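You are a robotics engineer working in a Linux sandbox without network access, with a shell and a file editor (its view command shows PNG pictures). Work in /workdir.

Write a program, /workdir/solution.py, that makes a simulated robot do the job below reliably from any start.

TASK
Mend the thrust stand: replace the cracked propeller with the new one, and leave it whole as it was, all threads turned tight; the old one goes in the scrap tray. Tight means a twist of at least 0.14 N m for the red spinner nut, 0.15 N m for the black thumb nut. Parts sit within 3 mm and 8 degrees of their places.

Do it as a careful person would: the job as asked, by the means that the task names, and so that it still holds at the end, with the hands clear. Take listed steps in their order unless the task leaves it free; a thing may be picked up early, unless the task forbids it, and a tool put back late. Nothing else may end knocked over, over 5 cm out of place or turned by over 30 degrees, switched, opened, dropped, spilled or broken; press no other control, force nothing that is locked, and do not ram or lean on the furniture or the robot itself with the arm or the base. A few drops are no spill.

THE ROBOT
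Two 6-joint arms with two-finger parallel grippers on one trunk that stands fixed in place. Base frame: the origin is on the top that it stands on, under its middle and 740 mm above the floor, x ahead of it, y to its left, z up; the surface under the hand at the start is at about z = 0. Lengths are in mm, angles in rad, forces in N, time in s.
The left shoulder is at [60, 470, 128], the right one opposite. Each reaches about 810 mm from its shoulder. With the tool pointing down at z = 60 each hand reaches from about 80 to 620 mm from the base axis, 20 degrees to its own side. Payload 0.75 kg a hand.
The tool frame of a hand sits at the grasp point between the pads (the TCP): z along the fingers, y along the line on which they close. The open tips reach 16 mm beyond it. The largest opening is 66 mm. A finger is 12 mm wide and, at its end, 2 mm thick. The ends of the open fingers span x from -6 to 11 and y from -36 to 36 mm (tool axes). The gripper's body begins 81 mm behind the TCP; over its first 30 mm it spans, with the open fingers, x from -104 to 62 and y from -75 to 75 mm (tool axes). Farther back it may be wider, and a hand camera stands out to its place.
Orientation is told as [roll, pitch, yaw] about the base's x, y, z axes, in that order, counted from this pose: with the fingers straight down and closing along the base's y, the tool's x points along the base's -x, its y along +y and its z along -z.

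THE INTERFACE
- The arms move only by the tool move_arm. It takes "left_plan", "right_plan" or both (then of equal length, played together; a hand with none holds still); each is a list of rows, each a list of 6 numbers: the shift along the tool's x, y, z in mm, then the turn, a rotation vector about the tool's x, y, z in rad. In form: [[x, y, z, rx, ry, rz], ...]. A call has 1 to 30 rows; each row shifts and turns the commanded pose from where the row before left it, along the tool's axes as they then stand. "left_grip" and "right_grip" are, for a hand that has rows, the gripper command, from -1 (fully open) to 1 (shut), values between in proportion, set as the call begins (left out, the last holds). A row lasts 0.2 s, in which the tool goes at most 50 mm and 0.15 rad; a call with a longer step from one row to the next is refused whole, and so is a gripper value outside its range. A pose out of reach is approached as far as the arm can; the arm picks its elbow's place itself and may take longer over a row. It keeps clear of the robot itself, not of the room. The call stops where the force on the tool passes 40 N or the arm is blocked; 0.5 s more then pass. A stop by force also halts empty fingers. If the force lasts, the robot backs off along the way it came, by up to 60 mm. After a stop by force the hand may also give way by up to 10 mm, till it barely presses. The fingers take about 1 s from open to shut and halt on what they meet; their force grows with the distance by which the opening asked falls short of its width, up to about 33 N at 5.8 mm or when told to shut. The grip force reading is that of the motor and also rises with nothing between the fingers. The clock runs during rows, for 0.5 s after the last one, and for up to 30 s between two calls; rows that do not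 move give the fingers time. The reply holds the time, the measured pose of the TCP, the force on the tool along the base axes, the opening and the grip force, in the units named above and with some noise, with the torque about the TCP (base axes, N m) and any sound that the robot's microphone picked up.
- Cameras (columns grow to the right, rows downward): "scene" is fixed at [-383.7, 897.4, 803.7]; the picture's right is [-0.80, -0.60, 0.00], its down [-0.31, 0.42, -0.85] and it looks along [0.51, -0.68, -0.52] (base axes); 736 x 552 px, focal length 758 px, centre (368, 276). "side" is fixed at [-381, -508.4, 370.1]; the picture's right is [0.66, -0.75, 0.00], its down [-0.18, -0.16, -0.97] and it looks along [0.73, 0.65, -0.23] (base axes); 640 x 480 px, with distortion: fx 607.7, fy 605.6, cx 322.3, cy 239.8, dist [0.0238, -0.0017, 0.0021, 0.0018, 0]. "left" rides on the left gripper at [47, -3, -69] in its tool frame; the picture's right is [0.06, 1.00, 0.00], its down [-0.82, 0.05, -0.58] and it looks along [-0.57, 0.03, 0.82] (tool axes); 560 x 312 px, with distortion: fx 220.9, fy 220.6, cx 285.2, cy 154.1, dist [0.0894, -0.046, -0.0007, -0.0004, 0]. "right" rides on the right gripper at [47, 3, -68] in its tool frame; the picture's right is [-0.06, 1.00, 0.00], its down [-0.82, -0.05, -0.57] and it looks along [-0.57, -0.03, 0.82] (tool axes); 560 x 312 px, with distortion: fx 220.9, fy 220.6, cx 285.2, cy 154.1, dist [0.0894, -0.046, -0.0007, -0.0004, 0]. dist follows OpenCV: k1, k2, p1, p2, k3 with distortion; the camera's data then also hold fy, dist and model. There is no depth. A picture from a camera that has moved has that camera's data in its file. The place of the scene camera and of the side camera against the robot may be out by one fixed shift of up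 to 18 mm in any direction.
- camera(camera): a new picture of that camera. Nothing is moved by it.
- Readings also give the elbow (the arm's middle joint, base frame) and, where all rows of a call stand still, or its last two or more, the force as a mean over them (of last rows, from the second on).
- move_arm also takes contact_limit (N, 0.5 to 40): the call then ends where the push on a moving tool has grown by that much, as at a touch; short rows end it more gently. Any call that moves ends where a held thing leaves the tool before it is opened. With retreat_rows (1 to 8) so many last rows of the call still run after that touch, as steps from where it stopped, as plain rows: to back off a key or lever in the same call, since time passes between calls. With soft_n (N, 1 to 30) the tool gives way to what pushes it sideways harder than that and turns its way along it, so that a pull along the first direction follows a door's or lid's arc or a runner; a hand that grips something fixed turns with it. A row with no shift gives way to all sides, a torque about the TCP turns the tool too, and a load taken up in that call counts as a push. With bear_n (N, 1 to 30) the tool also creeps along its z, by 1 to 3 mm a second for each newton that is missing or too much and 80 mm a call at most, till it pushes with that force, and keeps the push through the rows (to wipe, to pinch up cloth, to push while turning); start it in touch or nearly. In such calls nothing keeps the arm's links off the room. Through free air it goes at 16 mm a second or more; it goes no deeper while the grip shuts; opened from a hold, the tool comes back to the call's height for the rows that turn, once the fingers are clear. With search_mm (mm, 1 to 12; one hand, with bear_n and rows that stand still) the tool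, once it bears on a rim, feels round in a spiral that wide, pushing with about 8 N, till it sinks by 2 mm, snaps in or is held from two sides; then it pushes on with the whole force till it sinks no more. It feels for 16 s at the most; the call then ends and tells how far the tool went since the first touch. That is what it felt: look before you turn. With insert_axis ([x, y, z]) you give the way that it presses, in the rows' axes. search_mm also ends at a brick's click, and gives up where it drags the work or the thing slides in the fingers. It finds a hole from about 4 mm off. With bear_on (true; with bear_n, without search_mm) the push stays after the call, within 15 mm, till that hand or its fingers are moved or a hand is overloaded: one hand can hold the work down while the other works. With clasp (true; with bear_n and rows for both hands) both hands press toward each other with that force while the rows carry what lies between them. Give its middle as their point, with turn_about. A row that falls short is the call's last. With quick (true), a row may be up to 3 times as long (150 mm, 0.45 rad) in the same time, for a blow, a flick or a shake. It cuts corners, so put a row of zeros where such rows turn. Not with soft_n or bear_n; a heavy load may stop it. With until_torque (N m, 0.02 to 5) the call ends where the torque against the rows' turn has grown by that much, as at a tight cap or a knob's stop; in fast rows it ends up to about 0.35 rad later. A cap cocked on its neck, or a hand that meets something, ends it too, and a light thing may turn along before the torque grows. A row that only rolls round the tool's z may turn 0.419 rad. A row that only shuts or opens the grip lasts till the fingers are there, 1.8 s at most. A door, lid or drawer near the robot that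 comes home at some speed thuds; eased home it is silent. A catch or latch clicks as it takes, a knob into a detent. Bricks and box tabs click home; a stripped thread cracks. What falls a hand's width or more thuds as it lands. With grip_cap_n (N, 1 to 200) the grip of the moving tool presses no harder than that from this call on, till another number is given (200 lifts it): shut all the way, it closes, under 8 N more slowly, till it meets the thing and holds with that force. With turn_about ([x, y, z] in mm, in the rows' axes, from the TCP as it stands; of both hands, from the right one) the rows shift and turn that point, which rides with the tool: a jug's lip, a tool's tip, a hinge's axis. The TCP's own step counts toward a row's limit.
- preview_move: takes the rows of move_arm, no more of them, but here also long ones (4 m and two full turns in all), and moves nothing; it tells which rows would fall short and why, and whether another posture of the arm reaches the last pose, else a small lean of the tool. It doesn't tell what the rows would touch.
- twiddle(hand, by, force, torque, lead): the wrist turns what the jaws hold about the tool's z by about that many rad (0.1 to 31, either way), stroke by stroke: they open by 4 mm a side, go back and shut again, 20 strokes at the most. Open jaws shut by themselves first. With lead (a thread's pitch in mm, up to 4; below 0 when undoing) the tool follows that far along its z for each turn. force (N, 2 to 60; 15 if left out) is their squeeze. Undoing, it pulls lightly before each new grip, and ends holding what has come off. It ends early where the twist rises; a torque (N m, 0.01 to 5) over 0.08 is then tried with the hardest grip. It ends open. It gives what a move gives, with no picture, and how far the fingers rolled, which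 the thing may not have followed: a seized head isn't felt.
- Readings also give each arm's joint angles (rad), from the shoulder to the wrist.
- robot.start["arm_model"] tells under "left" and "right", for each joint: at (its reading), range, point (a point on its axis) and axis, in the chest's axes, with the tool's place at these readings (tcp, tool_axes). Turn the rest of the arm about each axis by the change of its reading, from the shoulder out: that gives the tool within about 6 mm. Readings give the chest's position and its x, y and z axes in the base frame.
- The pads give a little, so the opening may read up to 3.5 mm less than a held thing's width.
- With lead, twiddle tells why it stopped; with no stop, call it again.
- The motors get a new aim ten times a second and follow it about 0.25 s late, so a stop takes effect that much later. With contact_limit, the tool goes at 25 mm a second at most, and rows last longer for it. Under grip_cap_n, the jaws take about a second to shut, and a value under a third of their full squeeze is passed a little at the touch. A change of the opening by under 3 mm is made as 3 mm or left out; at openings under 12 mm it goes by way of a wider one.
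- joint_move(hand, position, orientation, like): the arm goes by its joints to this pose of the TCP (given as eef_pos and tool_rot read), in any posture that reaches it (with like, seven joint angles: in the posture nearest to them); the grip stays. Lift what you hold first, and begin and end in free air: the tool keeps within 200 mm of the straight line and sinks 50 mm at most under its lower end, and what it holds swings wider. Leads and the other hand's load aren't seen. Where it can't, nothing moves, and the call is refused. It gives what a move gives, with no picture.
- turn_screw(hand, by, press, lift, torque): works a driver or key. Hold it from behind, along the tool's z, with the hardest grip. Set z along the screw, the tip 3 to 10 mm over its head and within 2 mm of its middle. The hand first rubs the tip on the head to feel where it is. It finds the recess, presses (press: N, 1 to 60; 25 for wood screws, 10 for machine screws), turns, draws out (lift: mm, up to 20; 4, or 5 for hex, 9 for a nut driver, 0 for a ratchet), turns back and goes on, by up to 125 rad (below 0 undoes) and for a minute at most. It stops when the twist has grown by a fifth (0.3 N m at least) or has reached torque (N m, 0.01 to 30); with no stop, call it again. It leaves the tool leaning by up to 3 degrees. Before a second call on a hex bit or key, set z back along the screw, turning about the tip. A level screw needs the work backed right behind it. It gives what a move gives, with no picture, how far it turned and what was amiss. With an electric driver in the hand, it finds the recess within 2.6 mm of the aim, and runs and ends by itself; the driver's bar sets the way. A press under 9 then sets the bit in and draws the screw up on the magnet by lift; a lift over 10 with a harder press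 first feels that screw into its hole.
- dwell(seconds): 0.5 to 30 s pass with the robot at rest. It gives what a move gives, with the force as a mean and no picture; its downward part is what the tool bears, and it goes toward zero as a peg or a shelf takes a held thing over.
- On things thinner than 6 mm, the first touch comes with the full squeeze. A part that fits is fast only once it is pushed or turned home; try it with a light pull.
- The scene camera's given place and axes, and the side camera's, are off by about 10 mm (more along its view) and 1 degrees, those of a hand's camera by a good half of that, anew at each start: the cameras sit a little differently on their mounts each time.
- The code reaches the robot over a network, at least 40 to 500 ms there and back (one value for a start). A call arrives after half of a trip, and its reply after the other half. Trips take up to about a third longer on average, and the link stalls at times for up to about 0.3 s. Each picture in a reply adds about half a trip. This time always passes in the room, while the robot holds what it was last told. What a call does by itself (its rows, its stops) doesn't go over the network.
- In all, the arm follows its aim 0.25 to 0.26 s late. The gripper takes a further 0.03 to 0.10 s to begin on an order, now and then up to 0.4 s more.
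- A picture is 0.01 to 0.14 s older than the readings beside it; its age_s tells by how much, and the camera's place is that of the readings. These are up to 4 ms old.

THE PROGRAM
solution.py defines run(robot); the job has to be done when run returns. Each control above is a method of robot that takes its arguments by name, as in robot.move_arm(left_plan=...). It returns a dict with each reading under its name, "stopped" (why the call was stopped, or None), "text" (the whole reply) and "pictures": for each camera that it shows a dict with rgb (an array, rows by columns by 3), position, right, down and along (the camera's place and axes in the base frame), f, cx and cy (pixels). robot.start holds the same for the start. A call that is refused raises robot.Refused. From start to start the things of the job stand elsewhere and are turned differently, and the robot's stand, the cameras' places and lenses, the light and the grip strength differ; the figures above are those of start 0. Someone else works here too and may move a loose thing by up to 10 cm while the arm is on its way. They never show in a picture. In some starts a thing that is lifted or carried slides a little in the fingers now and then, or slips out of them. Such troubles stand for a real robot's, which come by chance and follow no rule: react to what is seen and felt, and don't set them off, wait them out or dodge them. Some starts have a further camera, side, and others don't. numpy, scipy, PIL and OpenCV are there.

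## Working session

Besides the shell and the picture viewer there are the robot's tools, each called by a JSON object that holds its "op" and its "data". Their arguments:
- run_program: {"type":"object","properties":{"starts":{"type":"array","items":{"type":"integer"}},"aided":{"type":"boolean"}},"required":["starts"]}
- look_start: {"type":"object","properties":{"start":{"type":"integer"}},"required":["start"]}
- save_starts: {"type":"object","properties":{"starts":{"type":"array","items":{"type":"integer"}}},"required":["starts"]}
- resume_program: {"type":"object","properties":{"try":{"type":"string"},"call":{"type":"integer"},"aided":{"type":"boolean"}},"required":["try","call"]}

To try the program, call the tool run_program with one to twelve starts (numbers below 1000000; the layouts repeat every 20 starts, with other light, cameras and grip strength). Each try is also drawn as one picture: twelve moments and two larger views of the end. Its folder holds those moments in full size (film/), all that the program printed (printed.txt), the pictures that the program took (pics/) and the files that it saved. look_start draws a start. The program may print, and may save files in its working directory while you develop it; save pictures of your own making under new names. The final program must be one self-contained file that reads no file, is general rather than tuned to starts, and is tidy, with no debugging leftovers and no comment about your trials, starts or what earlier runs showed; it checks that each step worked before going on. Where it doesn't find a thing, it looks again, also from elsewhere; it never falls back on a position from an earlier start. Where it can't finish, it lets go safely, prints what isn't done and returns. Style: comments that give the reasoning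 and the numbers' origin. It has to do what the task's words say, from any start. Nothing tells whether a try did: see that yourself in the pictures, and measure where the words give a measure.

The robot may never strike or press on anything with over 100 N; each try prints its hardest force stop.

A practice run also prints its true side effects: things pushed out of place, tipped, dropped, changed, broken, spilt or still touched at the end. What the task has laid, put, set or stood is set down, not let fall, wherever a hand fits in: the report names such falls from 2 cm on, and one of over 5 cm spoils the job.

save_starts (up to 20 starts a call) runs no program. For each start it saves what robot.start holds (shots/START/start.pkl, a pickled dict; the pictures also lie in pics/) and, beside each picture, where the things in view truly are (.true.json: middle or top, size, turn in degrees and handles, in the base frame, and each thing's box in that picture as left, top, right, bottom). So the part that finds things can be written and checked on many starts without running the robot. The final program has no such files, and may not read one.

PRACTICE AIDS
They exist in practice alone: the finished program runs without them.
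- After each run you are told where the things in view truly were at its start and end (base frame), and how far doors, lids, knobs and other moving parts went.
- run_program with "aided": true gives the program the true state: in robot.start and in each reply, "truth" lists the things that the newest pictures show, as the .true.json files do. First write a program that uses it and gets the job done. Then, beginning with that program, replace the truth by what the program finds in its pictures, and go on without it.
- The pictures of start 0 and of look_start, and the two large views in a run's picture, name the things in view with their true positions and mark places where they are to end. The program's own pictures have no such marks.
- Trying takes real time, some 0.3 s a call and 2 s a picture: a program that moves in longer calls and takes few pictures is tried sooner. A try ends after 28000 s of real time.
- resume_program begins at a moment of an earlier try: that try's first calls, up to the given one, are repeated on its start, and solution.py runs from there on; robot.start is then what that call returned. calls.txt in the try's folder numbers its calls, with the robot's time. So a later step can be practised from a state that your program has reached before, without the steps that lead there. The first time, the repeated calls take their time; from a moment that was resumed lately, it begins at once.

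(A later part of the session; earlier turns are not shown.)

```bash
cd /workdir; cat dev/src/d_arm.py
```

```text
# ----------------------------------------------------------------------------
# One arm
# ----------------------------------------------------------------------------

JOINTS = [0, 1, 3, 4, 5, 6]  # of the seven readings; the third is no joint
WRIST = 200                  # the wrist's centre lies this far behind the TCP (arm model)
REACH = 597                  # shoulder to wrist; at 606 the elbow is straight
ROLL_LIMIT = 2.95            # the last joint ends at 3.05 rad either way


def line(start, end, shift, turn):
    """Poses from start (left out) to end, at most that shift and turn apart."""
    step = step_between(start, end)
    count = int(max(norm(step[:3]) / shift, norm(step[3:]) / turn)) + 1
    return [moved(start, step * (i + 1) / count) for i in range(count)]


class Arm:
    """Moves one hand in true coordinates, making up for what its readings miss."""

    def __init__(self, robot, name):
        self.robot, self.name = robot, name
        self.model = robot.start["arm_model"][name]
        self.chest = pose(robot.start["chest position"])
        self.shoulder = placed(self.chest, self.model["point"][1])
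        self.side = np.sign(self.shoulder[1])
        self.roll_sign = np.sign(np.dot(self.model["axis"][6], self.model["tool_axes"][2]))
        self.note(robot.start)
        self.command = self.reading   # where the tool would rest without friction
        picture = robot.start["pictures"][name]
        self.gains = white_balance(picture)
        self.told_mount = inv(self.reading) @ View(picture, self.gains).told
        self.mount = self.told_mount  # the camera's pose in the tool frame
        self.fixes = []               # (reading, step from it to the true pose)
        self.load = None              # the part in the fingers ...
        self.hold = None              # ... and its pose in the tool frame

    def note(self, reply):
        def read(key):
            return np.array(reply[f"{self.name}_{key}"])
        turn = Rotation.from_euler("xyz", read("tool_rot")).as_rotvec()
        self.reading = pose(read("eef_pos"), turn) @ FINGERS_DOWN
        self.joints = read("joint angles")[JOINTS]
        self.opening = float(read("gripper_width"))
        self.push = read("contact_force")[2]  # upward, from what the tool bears on
        self.twist = -read("moment") @ self.reading[:3, 2]  # against a tightening roll

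    # Where the hand truly is

    def error(self, T):
        """The readings' error near T, interpolated between the fixes.

        A Gaussian process: an offset of about 3 mm, as much again that changes
        over an arm's length, half a millimetre that is local, and 0.3 mm of noise.
        """
        if not self.fixes:
            return np.zeros(6)
        readings, errors = zip(*self.fixes)
        keys = np.array([np.r_[P[:3, 3], 40 * P[:3, 0], WRIST * P[:3, 2]] for P in readings + (T,)])
        apart = ((keys[:, None] - keys) ** 2).sum(2) / 2
        alike = 9 + 9 * np.exp(-apart / 300 ** 2) + .3 * np.exp(-apart / 60 ** 2)
        return alike[-1, :-1] @ solve(alike[:-1, :-1] + .1 * np.eye(len(errors)), np.array(errors))

    @property
    def pose(self):
        return moved(self.reading, self.error(self.reading))

    def place_camera(self, view):
        view.eye = moved(view.reading, self.error(view.reading)) @ self.mount

    def add_fix(self, view):
        self.fixes.append((view.reading, step_between(view.reading, view.eye @ inv(self.mount))))

    def snap(self):
        view = View(self.robot.camera(camera=self.name)["pictures"][self.name], self.gains)
        view.reading, view.opening = view.told @ inv(self.told_mount), self.opening
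        return view

    def mask_fingers(self, view):
        for side in (1, -1):
            outline = (FINGER_OUTLINE + (0, view.opening / 2, 0)) * (1, side, 1)
            cv2.fillPoly(view.hidden, [np.int32(view.project(outline, self.mount).round())], 1)

    def look(self):
        view = self.snap()
        self.place_camera(view)
        self.mask_fingers(view)
        return view

    def calibrate(self):
        """Find how the camera sits on the hand, from the fingers at three openings."""
        views = []
        for opening in (18, 40, 66):
            self.send([self.command], opening)
            views.append(self.snap())
            views[-1].eye = self.told_mount
        tool = np.eye(4)
        for reach in (40, 40, 30, 20, 10, 10, 5, 3, 3):  # 6 degrees are 23 pixels
            tool, _, share = fit(views, [Edge(trace_fingers, DARK, .12)], tool, (7, 7, 7, .022, .022, .022),
                                 (reach,), self.told_mount[:3, 3])
        self.mount = inv(tool) @ self.told_mount
        return share > .6

    # Joints

    def forward(self, joints):
        """The tool's pose at these joint angles, and its step for each rad of each."""
        T, axes, points = self.chest, [], []
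        for j, angle in zip(JOINTS, joints):
            axis, point = np.array(self.model["axis"][j]), np.array(self.model["point"][j])
            axes.append(T[:3, :3] @ axis)
            points.append(placed(T, point))
            T = T @ pose(point, axis * (angle - self.model["at"][j])) @ pose(-point)
        tool = pose(self.model["tcp"])
        tool[:3, :3] = np.transpose(self.model["tool_axes"])
        T = T @ tool
        return T, np.c_[np.cross(axes, T[:3, 3] - points), axes].T

    def to_wrist(self, T):
        return placed(T, -WRIST * UP) - self.shoulder

    def reaches(self, T):
        """Whether the hand gets to T's place with no more than half a rad of lean."""
        return norm(T[:2, 3] - self.shoulder[:2]) < REACH + .3 * WRIST

    def within_reach(self, T):
        """T, leant toward the shoulder as far as it takes to reach it."""
        axis = unit(np.cross(self.to_wrist(T), UP))
        for lean in np.arange(0, 1.2, .01):
            leant = moved(T, np.r_[0, 0, 0, lean * axis])
            if norm(self.to_wrist(leant)) < REACH:
                return leant
        raise Setback("it is out of reach")

    def lead(self, T, jacobian, way):
        """The command that brings the tool to T, with each joint moving that way (-1 to 1).

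        A joint stops short by its friction, which at the shoulder grows as the arm
        reaches out. The mrad here were measured by moving the joints to and fro.
        """
        friction = np.array([3.7, 2 + .021 * norm(self.to_wrist(T)[:2]), 5.5, 2.5, 2, 5.5])
        return moved(T, jacobian @ (friction * way / 1000))

    def room(self, sense):
        """The roll about the tool's z that takes the wrist to one end (+1, -1) or its middle (0)."""
        return sense * ROLL_LIMIT - self.roll_sign * self.joints[5]

    # Moving

    def send(self, commands, opening=None, turn=.14):
        """Play commanded poses; raises Setback if the arm is stopped or loses its load."""
        commands = [T for start, end in zip([self.command] + commands, commands)
                    for T in line(start, end, 45, turn)]
        for first in range(0, len(commands), 30):
            path = [self.command] + commands[first:first + 30]
            order = {f"{self.name}_plan": [step_between(np.eye(4), inv(start) @ end).tolist()
                                           for start, end in zip(path, path[1:])]}
            if opening is not None:
                order[f"{self.name}_grip"] = 1 - opening / 33  # 66 mm are -1, shut is 1
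            try:
                reply = self.robot.move_arm(**order)
            except self.robot.Refused as refusal:
                raise Setback(str(refusal)) from refusal
            self.note(reply)
            fell_short = reply["stopped"] or "measured one" in reply["text"] or "out of reach" in reply["text"]
            self.command = self.reading if fell_short else path[-1]
            if self.load and self.opening < self.load.kind.width / 2:
                part, self.load = self.load, None
                part.pose = self.pose @ self.hold
                raise Setback("it slipped out of the fingers")
            if reply["stopped"]:
                raise Setback(reply["stopped"])

    def plan(self, targets, speed):
        """Commands for straight lines through the targets, and the joint angles at their end."""
        joints, way, commands = self.joints, np.zeros(6), []
        offset = step_between(self.forward(joints)[0], self.reading)
        for start, end in zip([self.reading] + targets, targets):
            for T in line(start, end, speed, .1):
                before = joints
                for _ in range(2):  # Newton steps
                    model, jacobian = self.forward(joints)
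                    joints = joints + solve(jacobian, step_between(moved(model, offset), T)).clip(-.3, .3)
                way = np.clip(way + (joints - before) / .001, -1, 1)
                commands.append(self.lead(T, jacobian, way))
            commands.append(commands[-1])  # lets the arm catch up
        return commands, joints

    def go(self, *goals, speed=25, opening=None, touching=False):
        """Move the tool through true poses, by speed mm a row."""
        targets = [self.within_reach(moved(goal, -self.error(goal))) for goal in goals]
        commands, joints = self.plan(targets, speed)
        if abs(joints[5]) > ROLL_LIMIT + .07:  # the short way round would hit the wrist's stop
            self.roll(self.room(0))
            commands, joints = self.plan(targets, speed)
        self.send(commands, opening)
        if not touching:  # half of a miss in free air is put down to sag, half to chance
            most = np.repeat((6, .03), 3)  # a larger one means that something was in the way
            self.command = moved(self.command, step_between(targets[-1], self.reading).clip(-most, most) / 2)

    def held_back(self, goal):
        """Whether something keeps the tool from the goal's height.

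        In free air the tool may be 1.5 mm off or read 6 N, but hardly both.
        """
        short = (self.pose - goal)[2, 3]
        return abs(short) > 1.5 and self.push * np.sign(short) > 6

    def settle(self, goal, within=1.):
        """Go to the goal, and correct up to twice if the tool rests beside it."""
        for _ in range(3):
            if norm((self.pose - goal)[:3, 3] * (1, 1, .5)) < within:
                return
            self.go(goal, speed=6)

    def roll(self, by, advance=0.):
        """Roll about the tool's z, which may take 0.419 rad a row, and advance along it."""
        self.send([self.command @ pose(share * advance * UP, share * by * UP) for share in (.5, 1)], turn=.41)

    def relax(self):
        """Stop pressing or pulling."""
        self.send([self.reading] * 2)

    def fingers(self, opening):
        """Open or shut where the tool stands; the four rows cover a late start."""
        self.load = None
        self.send([self.reading] * 4, opening)
```

```bash
cd /workdir; sed -n 1,420p dev/src/e_job.py
```

```text
# ----------------------------------------------------------------------------
# The job
# ----------------------------------------------------------------------------

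@dataclass(eq=False)
class Thing:
    name: str
    kind: Kind
    arm: Arm
    seat: tuple = None     # of its foot, in the stand's frame
    pin_top: float = 0.    # of the stud or shaft that it goes over
    torque: float = 0.     # N m that make it tight; 0 if it has no thread
    wish: tuple = None     # where to park it if the table is bare there, in the stand's frame
    pose: np.ndarray = None  # where it was last known to be
    mounted: bool = False
    spot: np.ndarray = None  # the parking place kept for it

    @property
    def opening(self):
        return self.kind.width + 15  # room for the hand to be 5 mm off and more


CELL = 5  # the table is mapped in squares this wide, as far as the arms can work on it
CELLS = np.stack(np.mgrid[-150:525:CELL, -600:605:CELL, 0:1], -1)[:, :, 0].astype(float)
READINGS_DOUBT = (7, 7, 7, .07, .07, .07)  # how far a camera may be off before its first fix
FIXED_DOUBT = (4, 4, 4, .03, .03, .03)     # ... and after it
ATTEMPTS = 5
TWIST_NOISE = .03  # N m by which readings of the same twist scatter
MOST_STROKES = 14  # a thread takes about seven strokes of the wrist
# Where to aim beside the measured pin when a hole misses it: a little over the play.
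AIMS = np.vstack([np.zeros((2, 3)), lathe((1.2, 0), (2.2, 0), count=6)])


class Job:
    def __init__(self, robot):
        self.robot = robot
        self.left, self.right = Arm(robot, "left"), Arm(robot, "right")
        self.active = None  # the arm that is out of its resting place
        self.stand = self.bare = self.tray = None
        self.parts = []

    # Getting about

    def cruise(self, arm):
        """The TCP height at which hand and load clear the stand by 12 mm."""
        tops = [part.seat[2] + part.kind.height for part in self.parts if part.mounted]
        return max(tops + [STUD_TOP]) + max(arm.load.kind.grasp if arm.load else 0, 22) + 12

    def travel(self, arm, goal, opening=None):
        """Rise, cross over everything and come down on the goal; one arm works at a time."""
        if self.active not in (None, arm):
            self.rest(self.active)
        self.active = arm
        height = self.cruise(arm)
        if norm((arm.pose - goal)[:2, 3]) < 30:
            height = min(height, goal[2, 3])
        if arm.pose[2, 3] < height - 3:
            arm.go(at_height(arm.pose, height))
        arm.go(*[at_height(goal, height)] * int(goal[2, 3] < height - 3), goal, opening=opening)

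    def rest(self, arm):
        self.travel(arm, pointing_down((220, 340 * arm.side, 200)))
        self.active = None

    @staticmethod
    def lookouts(arm):
        """Poses that together show an arm's half of the table.

        The fingers leave a hand camera a strip of 30 degrees, so the hand tilts
        by about that much from one to the next.
        """
        return [pointing_down((x, y * arm.side, z), lean=lean) for x, y, z, lean in
                ((130, 240, 240, -.6), (170, 260, 180, -.4), (200, 200, 240, 0), (220, 200, 240, .45))]

    # Finding things

    def look_round(self):
        """Calibrate the hands, find the stand and the loose things, and map the bare table."""
        fixed = [View(picture, white_balance(picture))
                 for name, picture in self.robot.start["pictures"].items() if name in ("scene", "side")]
        surveys = {arm: self.survey(arm) for arm in (self.left, self.right)}
        views = sum(surveys.values(), [])
        self.locate_stand(self.densest(fixed + views, "yellow", 75, 60))
        for arm, survey in surveys.items():
            for view in survey:
                arm.place_camera(view)
        self.bare = np.any([view.shows("table", CELLS) > .5 for view in views], axis=0)
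        self.list_parts()
        self.new.pose = raised(self.densest(views, "orange", PEG_SEAT + 4, 40), PEG_SEAT)
        self.tray.pose = self.densest(views, "red", TRAY.height / 2, 60)
        self.find(self.new)
        for part in [self.guard, self.spinner, self.washer] + self.nuts:  # the largest chooses first
            if self.choose_spot(part) < -8:
                raise GiveUp(f"there is no room to put the {part.name} down")

    def survey(self, arm):
        """Calibrate a hand's camera and take its pictures of the table."""
        views, calibrated = [], False
        for lookout in self.lookouts(arm):
            arm.go(lookout)
            calibrated = calibrated or arm.calibrate()
            views.append(arm.snap())
        self.rest(arm)
        if not calibrated:
            raise GiveUp(f"the {arm.name} camera does not show the fingers clearly")
        for view in views:
            arm.place_camera(view)
            arm.mask_fingers(view)
        return views

    @staticmethod
    def densest(views, colour, height, size):
        """The place on the table over which most of a colour shows at that height."""
        points = CELLS + height * UP
        votes = sum(view.shows(colour, points) for view in views)
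        voters = sum(view.sees(points, view.hidden) for view in views)
        density = cv2.GaussianBlur(votes / np.maximum(voters, 1), None, size / CELL,
                                   borderType=cv2.BORDER_CONSTANT)
        return upright(CELLS.reshape(-1, 3)[density.argmax()])

    def locate_stand(self, guess):
        """Place the stand from two close looks with each hand; these are the first fixes."""
        sightings = []
        for arm in (self.left, self.right):
            good = []
            for x, y, z in ((-25, 70, 170), (-25, 150, 170), (-70, 40, 200), (10, 110, 200), (-70, 120, 160)):
                self.travel(arm, pointing_down(placed(guess, (x, y * arm.side, z))), 66)
                view = arm.look()
                found = self.sight_stand(view, good[-1][2] if good else None, guess)
                if found.share > .3:
                    good.append((arm, view, found.pose))
                if len(good) == 2:
                    break
            else:
                raise GiveUp(f"the {arm.name} camera does not find the thrust stand")
            sightings += good
        # The readings' angles are poor but their shifts are good, so the stand's
        # heading comes from how each hand moved between its two looks.
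        read = np.array([view.reading[:3, 3] for _, view, _ in sightings])
        seen = np.array([placed(inv(stand), view.reading[:3, 3]) for _, view, stand in sightings])
        read_moves, seen_moves = ((p[1::2] - p[::2]) @ (1, 1j, 0) for p in (read, seen))
        yaw = np.angle(read_moves @ seen_moves.conj())
        self.stand = at_height(upright((read - placed(upright((0, 0, 0), yaw), seen)).mean(0), yaw), 0)
        for arm, view, stand in sightings:
            view.eye = self.stand @ inv(stand) @ view.eye
            arm.add_fix(view)

    @staticmethod
    def sight_stand(view, earlier, guess):
        """Fit the stand with its guard on, in a view whose camera may be degrees off."""
        def best(edges, guesses, reaches):
            fits = [fit([view], edges, T, READINGS_DOUBT, reaches, view.eye[:3, 3]) for T in guesses]
            return max(fits, key=lambda found: found.hits)
        places = likely_places([view], GUARD, raised(guess, GUARD_SEAT), 70, count=8)
        guard = best(GUARD.edges, places + [raised(guess if earlier is None else earlier, GUARD_SEAT)], FAR)
        # The wires look the same every eighth of a turn; the stand below does not.
        return best(STAND_EDGES + [wire_flanks(GUARD_SEAT)],
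                    [guard.pose @ upright(-GUARD_SEAT * UP, k * np.pi / 4) for k in range(8)], NEAR)

    def look_at_stand(self, arm, touching=False):
        """A view placed by the stand. Unless the hand is pressing, the arm learns from it."""
        view = arm.look()
        guarded = self.guard.mounted and arm.load is not self.guard
        edges = STAND_EDGES + [wire_flanks(GUARD_SEAT)] * guarded
        found = fit([view], edges, self.stand, FIXED_DOUBT, pivot=view.eye[:3, 3])
        if found.hits > 100:  # a clear view gives 150 to 500; below 100 a fit can be 2 mm off
            if guarded:  # the guard has 0.8 mm of play on the studs, so the stand has the last word
                found = fit([view], STAND_EDGES + STUDS_ON_TABS * (arm.load is not None), found.pose,
                            (1, 1, .01, 1e-4, 1e-4, .007), NEAR[2:])
            view.eye = self.stand @ inv(found.pose) @ view.eye
            if not touching:
                arm.add_fix(view)
        return view

    @staticmethod
    def measure(view, kind, guess):
        """The pose of a standing thing close to the guess, or None if it is not there."""
        found = fit([view], kind.edges, guess, (5, 5, 3, .01, .01, .1 if kind.period else 1e-4))
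        if found.share > kind.share and found.hits > 35:
            return upright(found.pose[:3, 3], yaw_of(found.pose))
        return None

    def find(self, thing):
        """Look for a loose thing: where it was, then round about, then all over."""
        arm, kind = thing.arm, thing.kind
        x, y = min(thing.pose[0, 3] - 20, self.stand[0, 3]), thing.pose[1, 3]
        height = 230 if kind is TRAY else kind.height + 105
        viewpoints = [pointing_down((x, y, height))]
        viewpoints += [pointing_down((max(x, 130), y, 230), lean=lean) for lean in (0, .45, -.45)]
        others = [part.pose for part in self.parts if part is not thing and part.kind is kind]
        for viewpoint in filter(arm.reaches, viewpoints + self.lookouts(arm)):
            self.travel(arm, viewpoint, None if arm.load else 66)
            view = arm.look()
            around, radius = (thing.pose, 140) if viewpoint is viewpoints[0] else (viewpoint, 300)
            found = []
            for level in kind.levels:
                places = likely_places([view], kind, at_height(around, level), radius)
                found += [self.measure(view, kind, place) for place in places]
            found = [T for T in found if T is not None and all(norm((T - P)[:2, 3]) > 15 for P in others)]
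            if found:
                thing.pose = found[0]
                return view
        raise GiveUp(f"the {thing.name} is not to be found")

    # Parking

    def list_parts(self):
        """The parts, their seats, and the arm and the parking place for each."""
        # Ties go to the right arm: the tray takes up much of the left side.
        middle = self.left if self.stand[1, 3] > 25 else self.right
        self.nuts = [Thing(f"{arm.name} thumb nut", NUT, arm, (0, POST_Y * arm.side, 74), STUD_TOP, .15,
                           (-105, 150 * arm.side)) for arm in (self.right, self.left)]
        self.guard = Thing("guard", GUARD, middle, (0, 0, GUARD_SEAT), STUD_TOP - 35,
                           wish=placed(inv(self.stand), (70, 215 * middle.side, 0))[:2])
        self.spinner = Thing("spinner nut", SPINNER, middle, (0, 0, 70), SHAFT_TOP, .14, (-100, 20 * middle.side))
        self.washer = Thing("washer", WASHER, middle, (0, 0, 60), SHAFT_TOP, wish=(-100, 80 * middle.side))
        self.old = Thing("cracked propeller", OLD_PROPELLER, self.left, (0, 0, 50), SHAFT_TOP, wish=(-100, 200))
        self.new = Thing("new propeller", NEW_PROPELLER, self.right, (0, 0, 50), SHAFT_TOP, wish=(-70, -250))
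        self.tray = Thing("scrap tray", TRAY, self.left)
        self.parts = self.nuts + [self.guard, self.spinner, self.washer, self.old, self.new]
        for part in self.parts:
            part.pose, part.mounted = self.stand @ pose(part.seat), part is not self.new

    def choose_spot(self, part):
        """Keep the bare place nearest to a part's wish at which part and hand have room.

        Gives the room to spare there.
        """
        def distance_to(point):
            return norm(CELLS[..., :2] - point[:2], axis=-1)

        free = cv2.medianBlur(np.uint8(self.bare), 3)
        for other in self.parts:
            place = other.spot if other.mounted else other.pose
            if other is not part and place is not None:
                for y, radius in other.kind.footprint:
                    free[distance_to(placed(place, (0, y, 0))) < radius] = 0
        room = CELL * cv2.distanceTransform(np.pad(free, 1), cv2.DIST_L2, 5)[1:-1, 1:-1]
        margins = [np.roll(room, -round(y / CELL), 1) - radius - 8 for y, radius in part.kind.footprint]
        margins.append(room - 45)  # for the open fingers
        # The hand is 75 mm wide each way and must clear the trunk's foot (radius 55),
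        # the arm's own (105) and the posts; its bracket, 104 mm long, the guard's knob.
        margins.append(distance_to(np.zeros(2)) - 140)
        margins += [distance_to(part.arm.shoulder) - 190, 540 - distance_to(part.arm.shoulder)]
        margins += [distance_to(placed(self.stand, (0, y, 0))) - 95 for y in (-POST_Y, POST_Y)]
        if part.kind is NUT:
            margins.append(distance_to(self.stand[:3, 3]) - 150)
        if part.kind is not GUARD:  # the bracket would reach over to what stands behind
            margins.append(self.stand[0, 3] - CELLS[..., 0])
        margin = np.min(margins, axis=0)
        cost = distance_to(placed(self.stand, (*part.wish, 0))) + 30 * np.maximum(5 - margin, 0)
        part.spot = upright(CELLS.reshape(-1, 3)[cost.argmin()])
        return margin.flat[cost.argmin()]

    def park(self, part):
        """Set a held part down on its spot, if that is still bare, and see that it stands."""
        arm = part.arm
        for _ in range(ATTEMPTS):
            self.choose_spot(part)
            self.travel(arm, at_height(part.spot @ inv(arm.hold), self.cruise(arm)))
            view = arm.look()
            near = norm(CELLS - part.spot[:3, 3], axis=-1) < max(part.kind.footprint[0][1] - 5, 30)
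            taken = near & view.sees(CELLS, self.load_mask(arm, view)) & (view.shows("table", CELLS) == 0)
            if taken.sum() < 10:  # fewer cells than the smallest thing covers
                break
            self.bare &= ~taken
        self.set_down(part, part.spot)
        part.spot = None
        self.find(part)

    @staticmethod
    def load_mask(arm, view):
        """The pixels that the fingers and the held part cover."""
        kind = arm.load.kind
        mask = view.hiding(kind.colour) if kind.period else view.hidden.copy()  # wires or blades
        core = lathe(*[(kind.width / 2 + 3, z) for z in (kind.grasp - 25, kind.height + 2)])
        pixels = np.int32(view.project(placed(arm.hold, core), arm.mount))
        return cv2.fillConvexPoly(mask, cv2.convexHull(pixels), 1)

    def set_down(self, part, place):
        """Lower a held part until it is felt to stand, and let go."""
        arm = part.arm
        arm.go(raised(place, 28) @ inv(arm.hold))
        self.measure_hold(arm, arm.look())
        for height in (16, 8, 4, 1, -1.5, -4, -7, -10, -13):
            goal = raised(place, height) @ inv(arm.hold)
            arm.go(goal, speed=4, touching=height < 8)
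            if arm.held_back(goal):
                break
        arm.go(raised(arm.pose, 1), touching=True)  # so that the opening fingers drag nothing
        part.pose = at_height(arm.pose @ arm.hold, place[2, 3])
        self.let_go(part)

    def let_go(self, part):
        part.arm.fingers(part.opening)
        part.arm.go(raised(part.arm.pose, 35), speed=10)

    def scrap(self, part):
        """Lay the held propeller lengthwise in the middle of the tray."""
        arm = part.arm
        for _ in range(ATTEMPTS):
            self.find(self.tray)
            # Of the two ways round, take the one that leans the hand toward its shoulder.
            turn = min((upright((0, 0, 0), yaw) for yaw in (0, np.pi)),
                       key=lambda turn: norm(arm.to_wrist(self.tray.pose @ turn @ inv(arm.hold))))
            tray = self.tray.pose @ turn
            for height in (150, 70):
                if tray is not None:
                    self.travel(arm, at_height(tray, height) @ inv(arm.hold))
                    tray = self.measure(arm.look(), TRAY, tray)
            if tray is not None:
                break
        else:
            raise GiveUp("the scrap tray is not where it seems to be")
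        self.set_down(part, raised(tray, TRAY_FLOOR))
        self.find(part)
        if np.any(abs(placed(inv(tray), part.pose[:3, 3])[:2]) > (45, 40)):
            raise Setback("it is not in the tray")

    # Taking hold

    def close_on(self, part):
        """Shut the fingers and see that they have met the part."""
        arm = part.arm
        arm.fingers(0)
        # The pads give by up to 3.5 mm.
        if not -5 < arm.opening - part.kind.width < 3:
            if arm.opening < part.kind.width / 2:  # there is only the bare pin
                part.mounted = False
            raise Setback("the fingers did not meet it")
        arm.load, arm.hold = part, inv(arm.pose) @ part.pose
        arm.hold[1, 3] = 0  # the fingers centre it
        if not part.kind.period:  # a round part counts as heading the way the tool does
            arm.hold = arm.hold @ upright((0, 0, 0), yaw_of(arm.pose) - yaw_of(part.pose))

    def measure_hold(self, arm, view):
        """See how the load sits in the fingers; tells whether it could be made out."""
        kind, tool = arm.load.kind, view.eye @ inv(arm.mount)
        doubt = np.array([2, 2, 1, .03, .03, .1 if kind.period else 1e-4])
        for reaches, widen in ((NEAR, 1), (FAR, 3)):  # the second is for a part that has slid
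            found = fit([view], kind.edges, tool @ arm.hold, widen * doubt, reaches, placed(tool, 12 * UP))
            if found.share > .3:
                arm.hold = inv(tool) @ found.pose
                return True
        return False

    def grip_pose(self, part, yaw=0.):
        """The tool pose for gripping a part where it is; yaw is for round ones."""
        arm, kind, lean = part.arm, part.kind, 0.
        if kind is GUARD:
            yaw = wrapped(yaw_of(part.pose), np.pi)
        elif kind.period:  # across the blades, with the camera on the shoulder's side
            yaw = wrapped(yaw_of(part.pose), np.pi) - arm.side * np.pi / 2
        if kind is OLD_PROPELLER:  # leaning, the arm on the tray's side reaches the shaft too
            return pointing_down(placed(part.pose, 6.5 * UP), yaw, .42) @ pose((-2, 0, -15))
        return pointing_down(placed(part.pose, kind.grasp * UP), yaw, lean)

    def pick_up(self, part):
        """Take a loose part, looking again on the way down in case it has been moved."""
        arm = part.arm
        view = self.find(part)

        def finger_room(yaw):
            tips = placed(upright(part.pose[:3, 3], yaw), box((-8, 0), (-28, -22, 22, 28), (0,)))
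            return view.shows("table", tips).mean() - .15 * abs(yaw)
        yaw = max(np.arange(-2, 3) * np.pi / 4, key=finger_room)
        self.travel(arm, raised(self.grip_pose(part, yaw), 60), part.opening)
        for height in (32, 14):
            arm.go(raised(self.grip_pose(part, yaw), height), speed=8)
            seen = self.measure(arm.look(), part.kind, part.pose)
            if seen is None:
                raise Setback("it is no longer where it was seen")
            part.pose = seen
        arm.go(raised(self.grip_pose(part, yaw), 6), speed=4)
        arm.settle(self.grip_pose(part, yaw))
        self.close_on(part)
        self.lift_clear(part, 20)
        self.measure_hold(arm, arm.look())

    def lift_clear(self, part, by):
        """Lift in short steps, each of which brings the part back over its pin."""
        start = part.arm.pose
        for height in np.linspace(0, by, int(by / 8) + 2)[1:]:
            part.arm.go(raised(start, height), speed=4)
        if (part.arm.pose - start)[2, 3] < by - 7:
            raise Setback("it does not come up")
        part.mounted = False

    def take_off(self, part):
        """Take a part off its stud or the shaft, unscrewing it if it has a thread."""
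        arm = part.arm
        part.pose = self.stand @ pose(part.seat)
        self.travel(arm, raised(self.grip_pose(part), 50), part.opening)
        view = self.look_at_stand(arm)
        if part.kind in (OLD_PROPELLER, NEW_PROPELLER):  # it may have turned on the shaft
            fits = [fit([view], part.kind.edges, part.pose @ upright((0, 0, 0), yaw), (.3, .3, .3, .01, .01, .1))
                    for yaw in np.arange(-1.5, 1.6, .15)]
            part.pose = upright(part.pose[:3, 3], yaw_of(max(fits, key=lambda found: found.hits).pose))
        arm.go(raised(self.grip_pose(part), 28), speed=6)
        self.look_at_stand(arm)
        for height in (16, 7):
            arm.go(raised(self.grip_pose(part), height), speed=5)
        if part.torque:
            self.unscrew(part)
        else:
            arm.settle(self.grip_pose(part))
            self.close_on(part)
        self.lift_clear(part, max(part.pin_top + 10 - (arm.pose @ arm.hold)[2, 3], 8))

    # Threads

    def regrip(self, part, above_seat, sense):
        """Open, wind the wrist back for a full stroke in that sense, and grip the nut anew."""
        arm = part.arm
        arm.fingers(part.opening)
        arm.roll(arm.room(-sense))
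        part.pose = raised(self.stand @ pose(part.seat), above_seat)
        arm.settle(self.grip_pose(part, yaw_of(arm.pose)), 1.2)
        self.close_on(part)
```

```bash
cd /workdir; sed -n '421,$p' dev/src/e_job.py; cat dev/wrap.py dev/mk.py dev/ed.py dev/u.py
```

```text
    @staticmethod
    def turn_nut(arm, by):
        """Roll the held nut and follow it along its thread; gives that distance."""
        advance = by * PITCH / (2 * np.pi)
        arm.roll(by, advance)
        return advance

    @staticmethod
    def comes_up(arm):
        """Try the held nut with a light pull, which ends as soon as it is felt."""
        start = arm.pose
        for height in (3, 6, 9):
            arm.go(raised(start, height), speed=5, touching=True)
            if arm.held_back(raised(start, height)):
                break
        if (arm.pose - start)[2, 3] > 4:  # a fast nut lets the hand rise by 1.5 mm
            return True
        arm.relax()
        return False

    def unscrew(self, part):
        arm = part.arm
        for stroke in range(MOST_STROKES):
            self.regrip(part, min(stroke * PITCH, THREAD), -1)
            self.turn_nut(arm, arm.room(-1))
            if self.comes_up(arm):
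                return
        raise GiveUp(f"the {part.name} does not come undone")

    def screw_on(self, part):
        """Turn a nut that is pressed on its thread until it is tight; False if it does not catch."""
        arm, twists, strained = part.arm, [], 0
        left = THREAD - self.turn_nut(arm, arm.room(1))  # mm of thread
        if self.comes_up(arm):
            return False
        for _ in range(MOST_STROKES):
            self.regrip(part, max(left, 0), 1)
            while arm.room(1) > .2 and strained < 2:
                # Fingers that turn on far past the seat creep off the nut, so it is met in short turns.
                by = .15 if strained else .4 if left < .8 else 2
                left -= self.turn_nut(arm, min(by, arm.room(1)))
                twists.append(arm.twist)
                friction = min(np.median(twists), .1)  # of the wrist, which shows in the reading
                strained += arm.twist - friction > part.torque + TWIST_NOISE
            if strained == 2:
                if left > 1.5:
                    raise Setback("it jams above its seat")
                return True
        raise GiveUp(f"the {part.name} does not get tight")

    # Putting on

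    def put_on(self, part):
        """Bring a held part over its pin and down on its seat, and tighten it if it is a nut."""
        arm = part.arm
        seat = self.stand @ pose(part.seat)
        # The stand shows best with the tool at yaw 0, so a propeller goes on crosswise.
        entry = seat @ upright((0, 0, 0), -np.round(yaw_of(inv(arm.hold)) / (np.pi / 2)) * np.pi / 2)
        self.travel(arm, at_height(entry, part.pin_top + 22) @ inv(arm.hold))
        self.look_at_stand(arm)
        for aim in AIMS:
            if self.enter(part, pose(aim) @ entry):
                part.mounted = True
                if self.screw_on(part) if part.torque else self.slide_down(part, entry):
                    return self.let_go(part)
                part.mounted = False
        raise Setback("it does not go on")

    def slide_down(self, part, entry):
        """Lower a part along its pin, turned as it was found, and see that it reaches its seat."""
        arm, seat = part.arm, self.stand @ pose(part.seat)
        if part.kind is NEW_PROPELLER:
            arm.go(raised(entry, 12) @ inv(arm.hold), speed=4, touching=True)
            arm.roll(arm.side * np.pi / 2)
            entry = entry @ upright((0, 0, 0), -arm.side * np.pi / 2)
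        for height in (6, 1, -3):
            arm.go(raised(entry, height) @ inv(arm.hold), speed=4, touching=True)
        view = self.look_at_stand(arm, touching=True)
        self.measure_hold(arm, view)
        if norm((view.eye @ inv(arm.mount) @ arm.hold - seat)[:3, 3]) > 3:
            raise Setback("it is not on its seat")
        return True

    def enter(self, part, entry):
        """Lower a held part's hole over its pin; tells whether it went on."""
        arm = part.arm

        def lower_to(height):
            arm.go(at_height(entry, part.pin_top + height) @ inv(arm.hold), speed=4, touching=height < 4)

        lower_to(14)
        if not self.measure_hold(arm, self.look_at_stand(arm)):
            raise Setback("it cannot be made out in the fingers")
        for height in (9, 5, 1.5, -3):
            lower_to(height)
        if part.kind is SPINNER:  # its thread begins at its foot, so only turning tells
            return True
        lower_to(-8)
        return (arm.pose @ arm.hold)[2, 3] < part.pin_top - 3

    # The whole

    def move(self, part, deliver):
        """Take a part from wherever it is and deliver it, starting afresh after a setback."""
        for _ in range(ATTEMPTS):
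            try:
                self.free_hand(part.arm)
                (self.take_off if part.mounted else self.pick_up)(part)
                return deliver(part)
            except Setback as trouble:
                print(f"{part.name}: {trouble}")
        raise GiveUp(f"the {part.name} failed {ATTEMPTS} times")

    def free_hand(self, arm):
        """Leave a load on its pin or park it, and raise the open hand."""
        part = arm.load
        if part and not part.mounted:
            self.park(part)
        elif arm.pose[2, 3] < self.cruise(arm) - 3:
            arm.fingers(40)
            arm.go(at_height(arm.pose, self.cruise(arm)), speed=12)

    def steps(self):
        off = self.nuts + [self.guard, self.spinner, self.washer]
        return ([(f"take the {part.name} off", part, self.park) for part in off]
                + [("put the cracked propeller in the scrap tray", self.old, self.scrap)]
                + [(f"put the {part.name} on", part, self.put_on) for part in [self.new] + off[::-1]])

    def withdraw(self):
        """Put down what is still held, and take the hand clear."""
        for _ in range(ATTEMPTS):
            try:
                if self.active:
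                    self.free_hand(self.active)
                    self.rest(self.active)
                return
            except (Setback, GiveUp) as trouble:
                print(f"While withdrawing: {trouble}")
        print("Not done: take the hands clear")


def run(robot):
    job, steps = Job(robot), None
    try:
        job.look_round()
        steps = job.steps()
        while steps:
            job.move(*steps[0][1:])
            steps.pop(0)
        print("The propeller is replaced and all three nuts are tight.")
    except (Setback, GiveUp) as trouble:
        print(f"Stopped: {trouble}")
        print("Not done:", "; ".join(step[0] for step in steps) if steps else "the whole job")
    job.withdraw()


# ======================= development hooks =======================
import pickle,time,traceback,base64,io
np.set_printoptions(precision=2,suppress=True,linewidth=200)
OUT=open('dbg.txt','w');LOG=[];KIN=[]
def P(*a): print('[%d %.0f]'%(RB.n,RB.t),*a,file=OUT,flush=True)
def sh(T): return np.r_[T[:3,3],np.degrees(Rotation.from_matrix(T[:3,:3]).as_euler('xyz'))].round(1)
def st(T): return sh(T@FINGERS_DOWN)
class Rb:
    def __init__(s,r,n): s.r=r;s.start=r.start;s.Refused=r.Refused;s.n=n;s.t=0;s.last=r.start;s.truth=None
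    def __getattr__(s,k):
        def f(**kw):
            r=getattr(s.r,k)(**kw);s.n+=1;s.t=r.get('t',s.t);s.truth=r.get('truth')
            if s.t>2100: raise KeyboardInterrupt
            if k!='camera':
                s.last=r
                ex=[l for l in r['text'].split('\n') if not l.startswith(('t:','left_','right_','chest','truth')) and 'joints allow' not in l]
                if ex or r['stopped']: P('   !!',ex,r['stopped'])
            return r
        return f
def tru(part):
    key=part.name.replace('left ','').replace('right ','')
    c=[t for t in RB.truth or [] if key in t['name'] and 'centre' in t]
    if not c: return ''
    t=min(c,key=lambda t:norm(np.array(t['centre'][:2])-part.arm.pose[:2,3]))
    return 'TRUE %s foot %s yaw %s tilt %s'%(t['centre'][:2],t['foot_top_z'][0],t['yaw'],t['tilt'])
def hook(cls,name,after=None,before=None):
    raw=cls.__dict__[name];static=isinstance(raw,staticmethod);f=raw.__func__ if static else raw
    def g(*a,**k):
        if before: before(*a,**k)
        r=f(*a,**k)
        if after: after(r,*a,**k)
        return r
    setattr(cls,name,staticmethod(g) if static else g)
_fit=fit;LAST=[None,None]
def fit(views,edges,guess,*a,**k):
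    r=_fit(views,edges,guess,*a,**k);LAST[:]=r,guess;return r
def lf(): return 'hits %.0f share %.2f'%LAST[0][1:]
def h_snap(v,a):
    v.n=RB.n;LOG.append(dict(n=RB.n,h=a.name,view=v,mount=a.mount,gains=a.gains,hold=a.hold if a.load else None,load=a.load and a.load.name,truth=RB.truth))
    for l in LOG[:-40]: pack(l)
def pack(l):
    if 'view' in l:
        v=l.pop('view');l.update(p=dict(v.picture,rgb=cv2.imencode('.png',v.picture['rgb'])[1]),T=v.eye,w=v.opening,read=v.reading)
hook(Arm,'snap',h_snap)
hook(Arm,'calibrate',lambda r,a:P('calib',a.name,step_between(a.told_mount,a.mount)*[1,1,1,57,57,57],lf()))
hook(Arm,'send',lambda r,a,*x,**k:KIN.append((a.name,a.command,a.reading,a.joints,RB.last[a.name+'_contact_force'],RB.last[a.name+'_moment'],a.opening,RB.n)))
def h_go(r,a,*g,**k):
    e=step_between(g[-1],a.pose);P('      go',a.name[0],st(g[-1]),'e',e[:3].round(1),np.degrees(e[3:]).round(1),'F',RB.last[a.name+'_contact_force'],'w',a.opening,tru(a.load) if a.load else '')
hook(Arm,'go',h_go)
LD=[None];GO=[]
hook(Arm,'lead',lambda r,a,T,J,w:LD.__setitem__(0,(T,J,w)))
hook(Arm,'go',lambda r,a,*g,**k:GO.append((RB.n,a.name,a.joints,LD[0][2],solve(LD[0][1],step_between(LD[0][0],a.reading)),k.get('touching',False),norm(a.to_wrist(a.reading)[:2]),a.load and a.load.name,step_between(LD[0][0],a.reading))))
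def h_fix(a,v):
    e=step_between(moved(v.reading,a.error(v.reading)),v.eye@inv(a.mount));P('   fix',a.name,e[:3],np.degrees(e[3:]))
hook(Arm,'add_fix',before=h_fix)
hook(Job,'sight_stand',lambda r,*a:P('sight',sh(r.pose),r[1:]))
hook(Job,'locate_stand',lambda r,j,g:P('stand',sh(j.stand),'guess',g[:2,3]))
hook(Job,'look_at_stand',lambda r,*a,**k:P('   standfit',lf()))
hook(Job,'measure',lambda r,*a,**k:P('   measure',sh(LAST[0].pose),lf(),r is not None))
hook(Job,'measure_hold',lambda r,j,a,v:P('   hold',a.load.name,st(a.hold),lf(),'world',sh(inv(j.stand)@v.eye@inv(a.mount)@a.hold),tru(a.load)))
hook(Job,'find',lambda r,j,t,*a:P('found',t.name,sh(t.pose),tru(t)))
hook(Job,'choose_spot',lambda r,j,t:P('spot',t.name,t.spot[:2,3]))
hook(Job,'close_on',lambda r,j,t:P('   closed',t.name,t.arm.opening,RB.last[t.arm.name+'_gripper_force'],st(t.arm.hold),tru(t)))
hook(Job,'turn_nut',lambda r,a,by:P('   turn %.1f twist %.2f w %.1f'%(by,a.twist,a.opening),st(a.pose),RB.last[a.name+'_contact_force'],tru(a.load)))
hook(Job,'comes_up',lambda r,*a:P('   comes_up',r))
hook(Job,'enter',lambda r,j,t,e,*a:P('ENTER',t.name,r,sh(inv(j.stand)@t.arm.pose@t.arm.hold)))
for nm in('take_off','pick_up','park','put_on','scrap','screw_on'): hook(Job,nm,before=lambda j,t,*a,nm=nm:P('==',nm,t.name))
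_print=print
def print(*a,**k):
    if not k: P('PRINT',*a)
    _print(*a,**k)
KINDS=dict(NUT=NUT,SPINNER=SPINNER,WASHER=WASHER,GUARD=GUARD,NEW=NEW_PROPELLER,OLD=OLD_PROPELLER,TRAY=TRAY,Job=Job,Arm=Arm,Thing=Thing)
class Pk(pickle.Pickler):
    def persistent_id(s,o):
        if o is RB: return 'robot'
        for k,v in KINDS.items():
            if o is v: return k
class Un(pickle.Unpickler):
    def persistent_load(s,k): return RB if k=='robot' else KINDS[k]
STATES={};STEP=[0]
def h_move(j,part,deliver):
    b=io.BytesIO();Pk(b).dump(j);STATES[STEP[0]]=(RB.n,b.getvalue());P('######## step',STEP[0],part.name);STEP[0]+=1
    if STEP[0]>STOP: raise KeyboardInterrupt
hook(Job,'move',before=h_move)
_run=run
def run(robot):
    global RB
    RB=Rb(robot,RESUME[1] if RESUME else 0);t0=time.time()
    try:
        if RESUME:
            job=Un(io.BytesIO(base64.b64decode(RESUME[2]))).load();STEP[0]=RESUME[0]
            Job.__init__=lambda s,r:s.__dict__.update(job.__dict__);Job.look_round=lambda s:None
            steps=Job.steps;Job.steps=lambda s:steps(s)[RESUME[0]:]
        _run(RB)
    except KeyboardInterrupt: pass
    except Exception: print(traceback.format_exc()[-900:])
    finally:
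        for l in LOG: pack(l)
        pickle.dump(LOG,open('log.pkl','wb'));pickle.dump(KIN,open('kin.pkl','wb'));pickle.dump(GO,open('go.pkl','wb'));pickle.dump(STATES,open('states.pkl','wb'));_print('end',RB.n,RB.t,'real',round(time.time()-t0))
"mk.py [final] | [stop=N] [run_dir step]"
import sys,pickle,base64,glob
src=''.join(open(f).read() for f in sorted(glob.glob('/workdir/dev/src/*.py')))
open('/workdir/dev/vis.py','w').write(src)
A=sys.argv[1:]
if A!=['final']:
    stop=99;res=None
    if A and A[0].startswith('stop='): stop=int(A.pop(0)[5:])
    if A:
        n,b=pickle.load(open(f'/workdir/runs/{A[0]}/states.pkl','rb'))[int(A[1])];res=(int(A[1]),n,base64.b64encode(b));print('resume at call',n)
    src+=open('/workdir/dev/wrap.py').read()+f'\nSTOP={stop}\nRESUME={res!r}\n'
open('/workdir/solution.py','w').write(src)
def ed(name,*pairs):
    import glob
    p=glob.glob(f'/workdir/dev/src/{name}*')[0];s=open(p).read()
    for a,b in zip(pairs[::2],pairs[1::2]):
        if isinstance(a,tuple):
            i=s.index(a[0]);j=s.index(a[1],i) if a[1] else len(s);s=s[:i]+b+s[j:]
        else:
            assert s.count(a)==1,(s.count(a),a);s=s.replace(a,b)
    open(p,'w').write(s)
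"helpers for new-style logs"
from vis import *
import pickle,json,time,sys
np.set_printoptions(precision=2,suppress=True,linewidth=170)
def load(run): return {l['n']:l for l in pickle.load(open(f'/workdir/runs/{run}/log.pkl','rb'))}
def mk(l):
    p=dict(l['p']);p['rgb']=cv2.imdecode(p['rgb'],1)
    v=View(p,l['gains']);v.eye=l['T'];v.opening=l['w'];v.reading=l['read']
    for sg in(1,-1): cv2.fillPoly(v.hidden,[np.int32(v.project((FINGER_OUTLINE+(0,v.opening/2,0))*(1,sg,1),l['mount']))],1)
    return v
def sh(T): return np.r_[T[:3,3],np.degrees(Rotation.from_matrix(T[:3,:3]).as_euler('xyz'))]
def draw(v,edges,T,k=1):
    im=cv2.resize(v.picture['rgb'],None,fx=k,fy=k,interpolation=cv2.INTER_CUBIC);im[cv2.resize(v.hidden,None,fx=k,fy=k)>0]//=2
    for e in edges:
        for u in v.project(placed(T,e.trace(v,inv(T)@v.eye)[0])): cv2.circle(im,tuple((((u+.5)*k-.5)*8).round().clip(-1e5,1e5).astype(int)),4,(0,255,0),-1,cv2.LINE_AA,3)
    return im
def sheet(ims,cols=3,out='/tmp/m.png'):
    ims=list(ims)
    while len(ims)%cols: ims.append(ims[0]*0)
    cv2.imwrite(out,np.vstack([np.hstack(ims[i:i+cols]) for i in range(0,len(ims),cols)])[...,::-1])
```

```bash
cd /workdir/runs; for s in 20 25 37; do echo == $s; ls -la 021_start$s | head -20; tail -5 021_start$s/dbg.txt | cut -c1-220; cat 021_start$s/printed.txt | tail -5; tail -3 021_start$s/calls.txt | cut -c1-200; done; df -h /workdir | tail -1
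```

```text
== 20
total 1404
drwxr-xr-x  4 agent agent    4096 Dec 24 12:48 .
drwxr-xr-x 45 agent agent    4096 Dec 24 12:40 ..
-rw-r--r--  1 agent agent    4550 Jan  1  1970 calls.txt
-rw-r--r--  1 agent agent   24716 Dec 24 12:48 dbg.txt
drwxr-xr-x  2 agent agent    4096 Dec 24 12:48 film
-rw-r--r--  1 agent agent 1312527 Jan  1  1970 film.png
drwxr-xr-x  2 agent agent    4096 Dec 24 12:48 pics
-rw-r--r--  1 agent agent       0 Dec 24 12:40 printed.txt
-rw-r--r--  1 agent agent   63768 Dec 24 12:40 solution.py
[223 334]       go l [ 70.4 215.1  79.3   0.    0.   -0.3] e [ 0.3 -2.4  4. ] [-0.6 -0.   0.2] F [0.6, -2.6, 8.8] w 25.4 TRUE [71.0, 205.0] foot -1.0 yaw -92.0 tilt 0
[224 334]       go l [ 70.7 212.6  84.2  -0.6   0.   -0.1] e [ 0.6  0.8 -0.2] [ 0.  -0.2 -0.2] F [0.2, -0.4, -2.5] w 25.4 TRUE [72.0, 205.0] foot -1.0 yaw -92.0 tilt 0
[226 337]       go l [ 71.6 212.8 120.5  -1.   -0.3  -0.4] e [0.6 2.4 0. ] [-0.1 -0.3  0. ] F [-0.1, -0.3, -2.3] w 41.3 
[227 338]       go l [ 72.2 215.2 129.   -1.1  -0.6  -0.4] e [-0.3  1.2 -0.2] [ 0. -0.  0.] F [-0.5, 0.3, -1.9] w 41.3 
[228 340]       go l [ 51.3 212.5 188.    0.    0.    0. ] e [ 1.5  0.1 -0.8] [-0.1  0.   0.1] F [-0.7, 0.5, -1.4] w 66.0 
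227 338.4 s move_arm
228 339.7 s move_arm
229 339.8 s camera
== 25
total 1400
drwxr-xr-x  4 agent agent    4096 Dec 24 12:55 .
drwxr-xr-x 45 agent agent    4096 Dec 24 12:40 ..
-rw-r--r--  1 agent agent    6303 Jan  1  1970 calls.txt
-rw-r--r--  1 agent agent   34974 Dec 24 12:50 dbg.txt
drwxr-xr-x  2 agent agent    4096 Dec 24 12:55 film
-rw-r--r--  1 agent agent 1299862 Jan  1  1970 film.png
drwxr-xr-x  2 agent agent    4096 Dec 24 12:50 pics
-rw-r--r--  1 agent agent       0 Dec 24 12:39 printed.txt
-rw-r--r--  1 agent agent   63768 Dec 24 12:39 solution.py
[311 491]       go r [265.1 -45.6  91.5   0.    0.1  -0.1] e [ 0.  -1.1 -0.4] [-0.5  0.   0.1] F [0.8, 1.3, -2.5] w 20.7 TRUE [265.0, -51.0] foot 73.0 yaw -90.0 tilt 1
[312 492]       go r [265.1 -45.6  98.2   0.    0.1  -0.1] e [ 0.1 -0.4  0.4] [ 0.1 -0.2  0.1] F [1.1, 0.8, -1.7] w 20.7 TRUE [265.0, -50.0] foot 81.0 yaw -90.0 tilt 0
[313 493]       go r [265.1 -45.6 105.    0.    0.1  -0.1] e [ 0.  -0.7 -0.6] [ 0.1 -0.2 -0.2] F [0.1, 1.3, -2.2] w 20.7 TRUE [265.0, -50.0] foot 86.0 yaw -90.0 tilt 0
[313 493] == park washer
[313 493] spot washer [130. -75.]
311 490.6 s move_arm
312 491.9 s move_arm
313 493.1 s move_arm
== 37
total 1516
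drwxr-xr-x  4 agent agent    4096 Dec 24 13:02 .
drwxr-xr-x 45 agent agent    4096 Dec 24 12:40 ..
-rw-r--r--  1 agent agent    6821 Jan  1  1970 calls.txt
-rw-r--r--  1 agent agent   39256 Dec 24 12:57 dbg.txt
drwxr-xr-x  2 agent agent    4096 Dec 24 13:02 film
-rw-r--r--  1 agent agent 1417141 Jan  1  1970 film.png
drwxr-xr-x  2 agent agent    4096 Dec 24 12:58 pics
-rw-r--r--  1 agent agent       0 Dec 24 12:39 printed.txt
-rw-r--r--  1 agent agent   63768 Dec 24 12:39 solution.py
[334 581]       go l [312.4 -41.2  99.3  -0.3 -24.  -89.9] e [0.1 0.1 4.1] [-0.2 -0.2  0.2] F [2.5, -3.4, -0.8] w 16.8 TRUE [315.0, -50.0] foot 84.0 yaw -89.0 tilt 0
[335 582]       go l [312.4 -41.2 106.7  -0.3 -24.  -89.9] e [-1.2  1.7 -2. ] [ 0.3  0.3 -0.1] F [-2.1, 3.6, -1.5] w 16.8 TRUE [313.0, -49.0] foot 85.0 yaw -90.0 tilt 1
[335 582] == scrap cracked propeller
[336 583]       go l [311.1 -39.6 121.5  -0.5 -23.7 -89.9] e [-1.4  0.3  1.5] [ 0.   0.2 -0.3] F [-0.7, -1.4, -0.6] w 16.8 TRUE [312.0, -49.0] foot 103.0 yaw -90.0 tilt 1
[337 588]       go l [311.6 250.  230.    0.    0.    0. ] e [-2.   0.9  2. ] [-0.9 -0.4 -0.1] F [1.7, -2.5, 0.8] w 16.8 TRUE [313.0, 247.0] foot 176.0 yaw 1.0 tilt 24
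336 583.4 s move_arm
337 587.7 s move_arm
338 597.2 s camera
/dev/vda        252G  2.6G   79G   4% /
```

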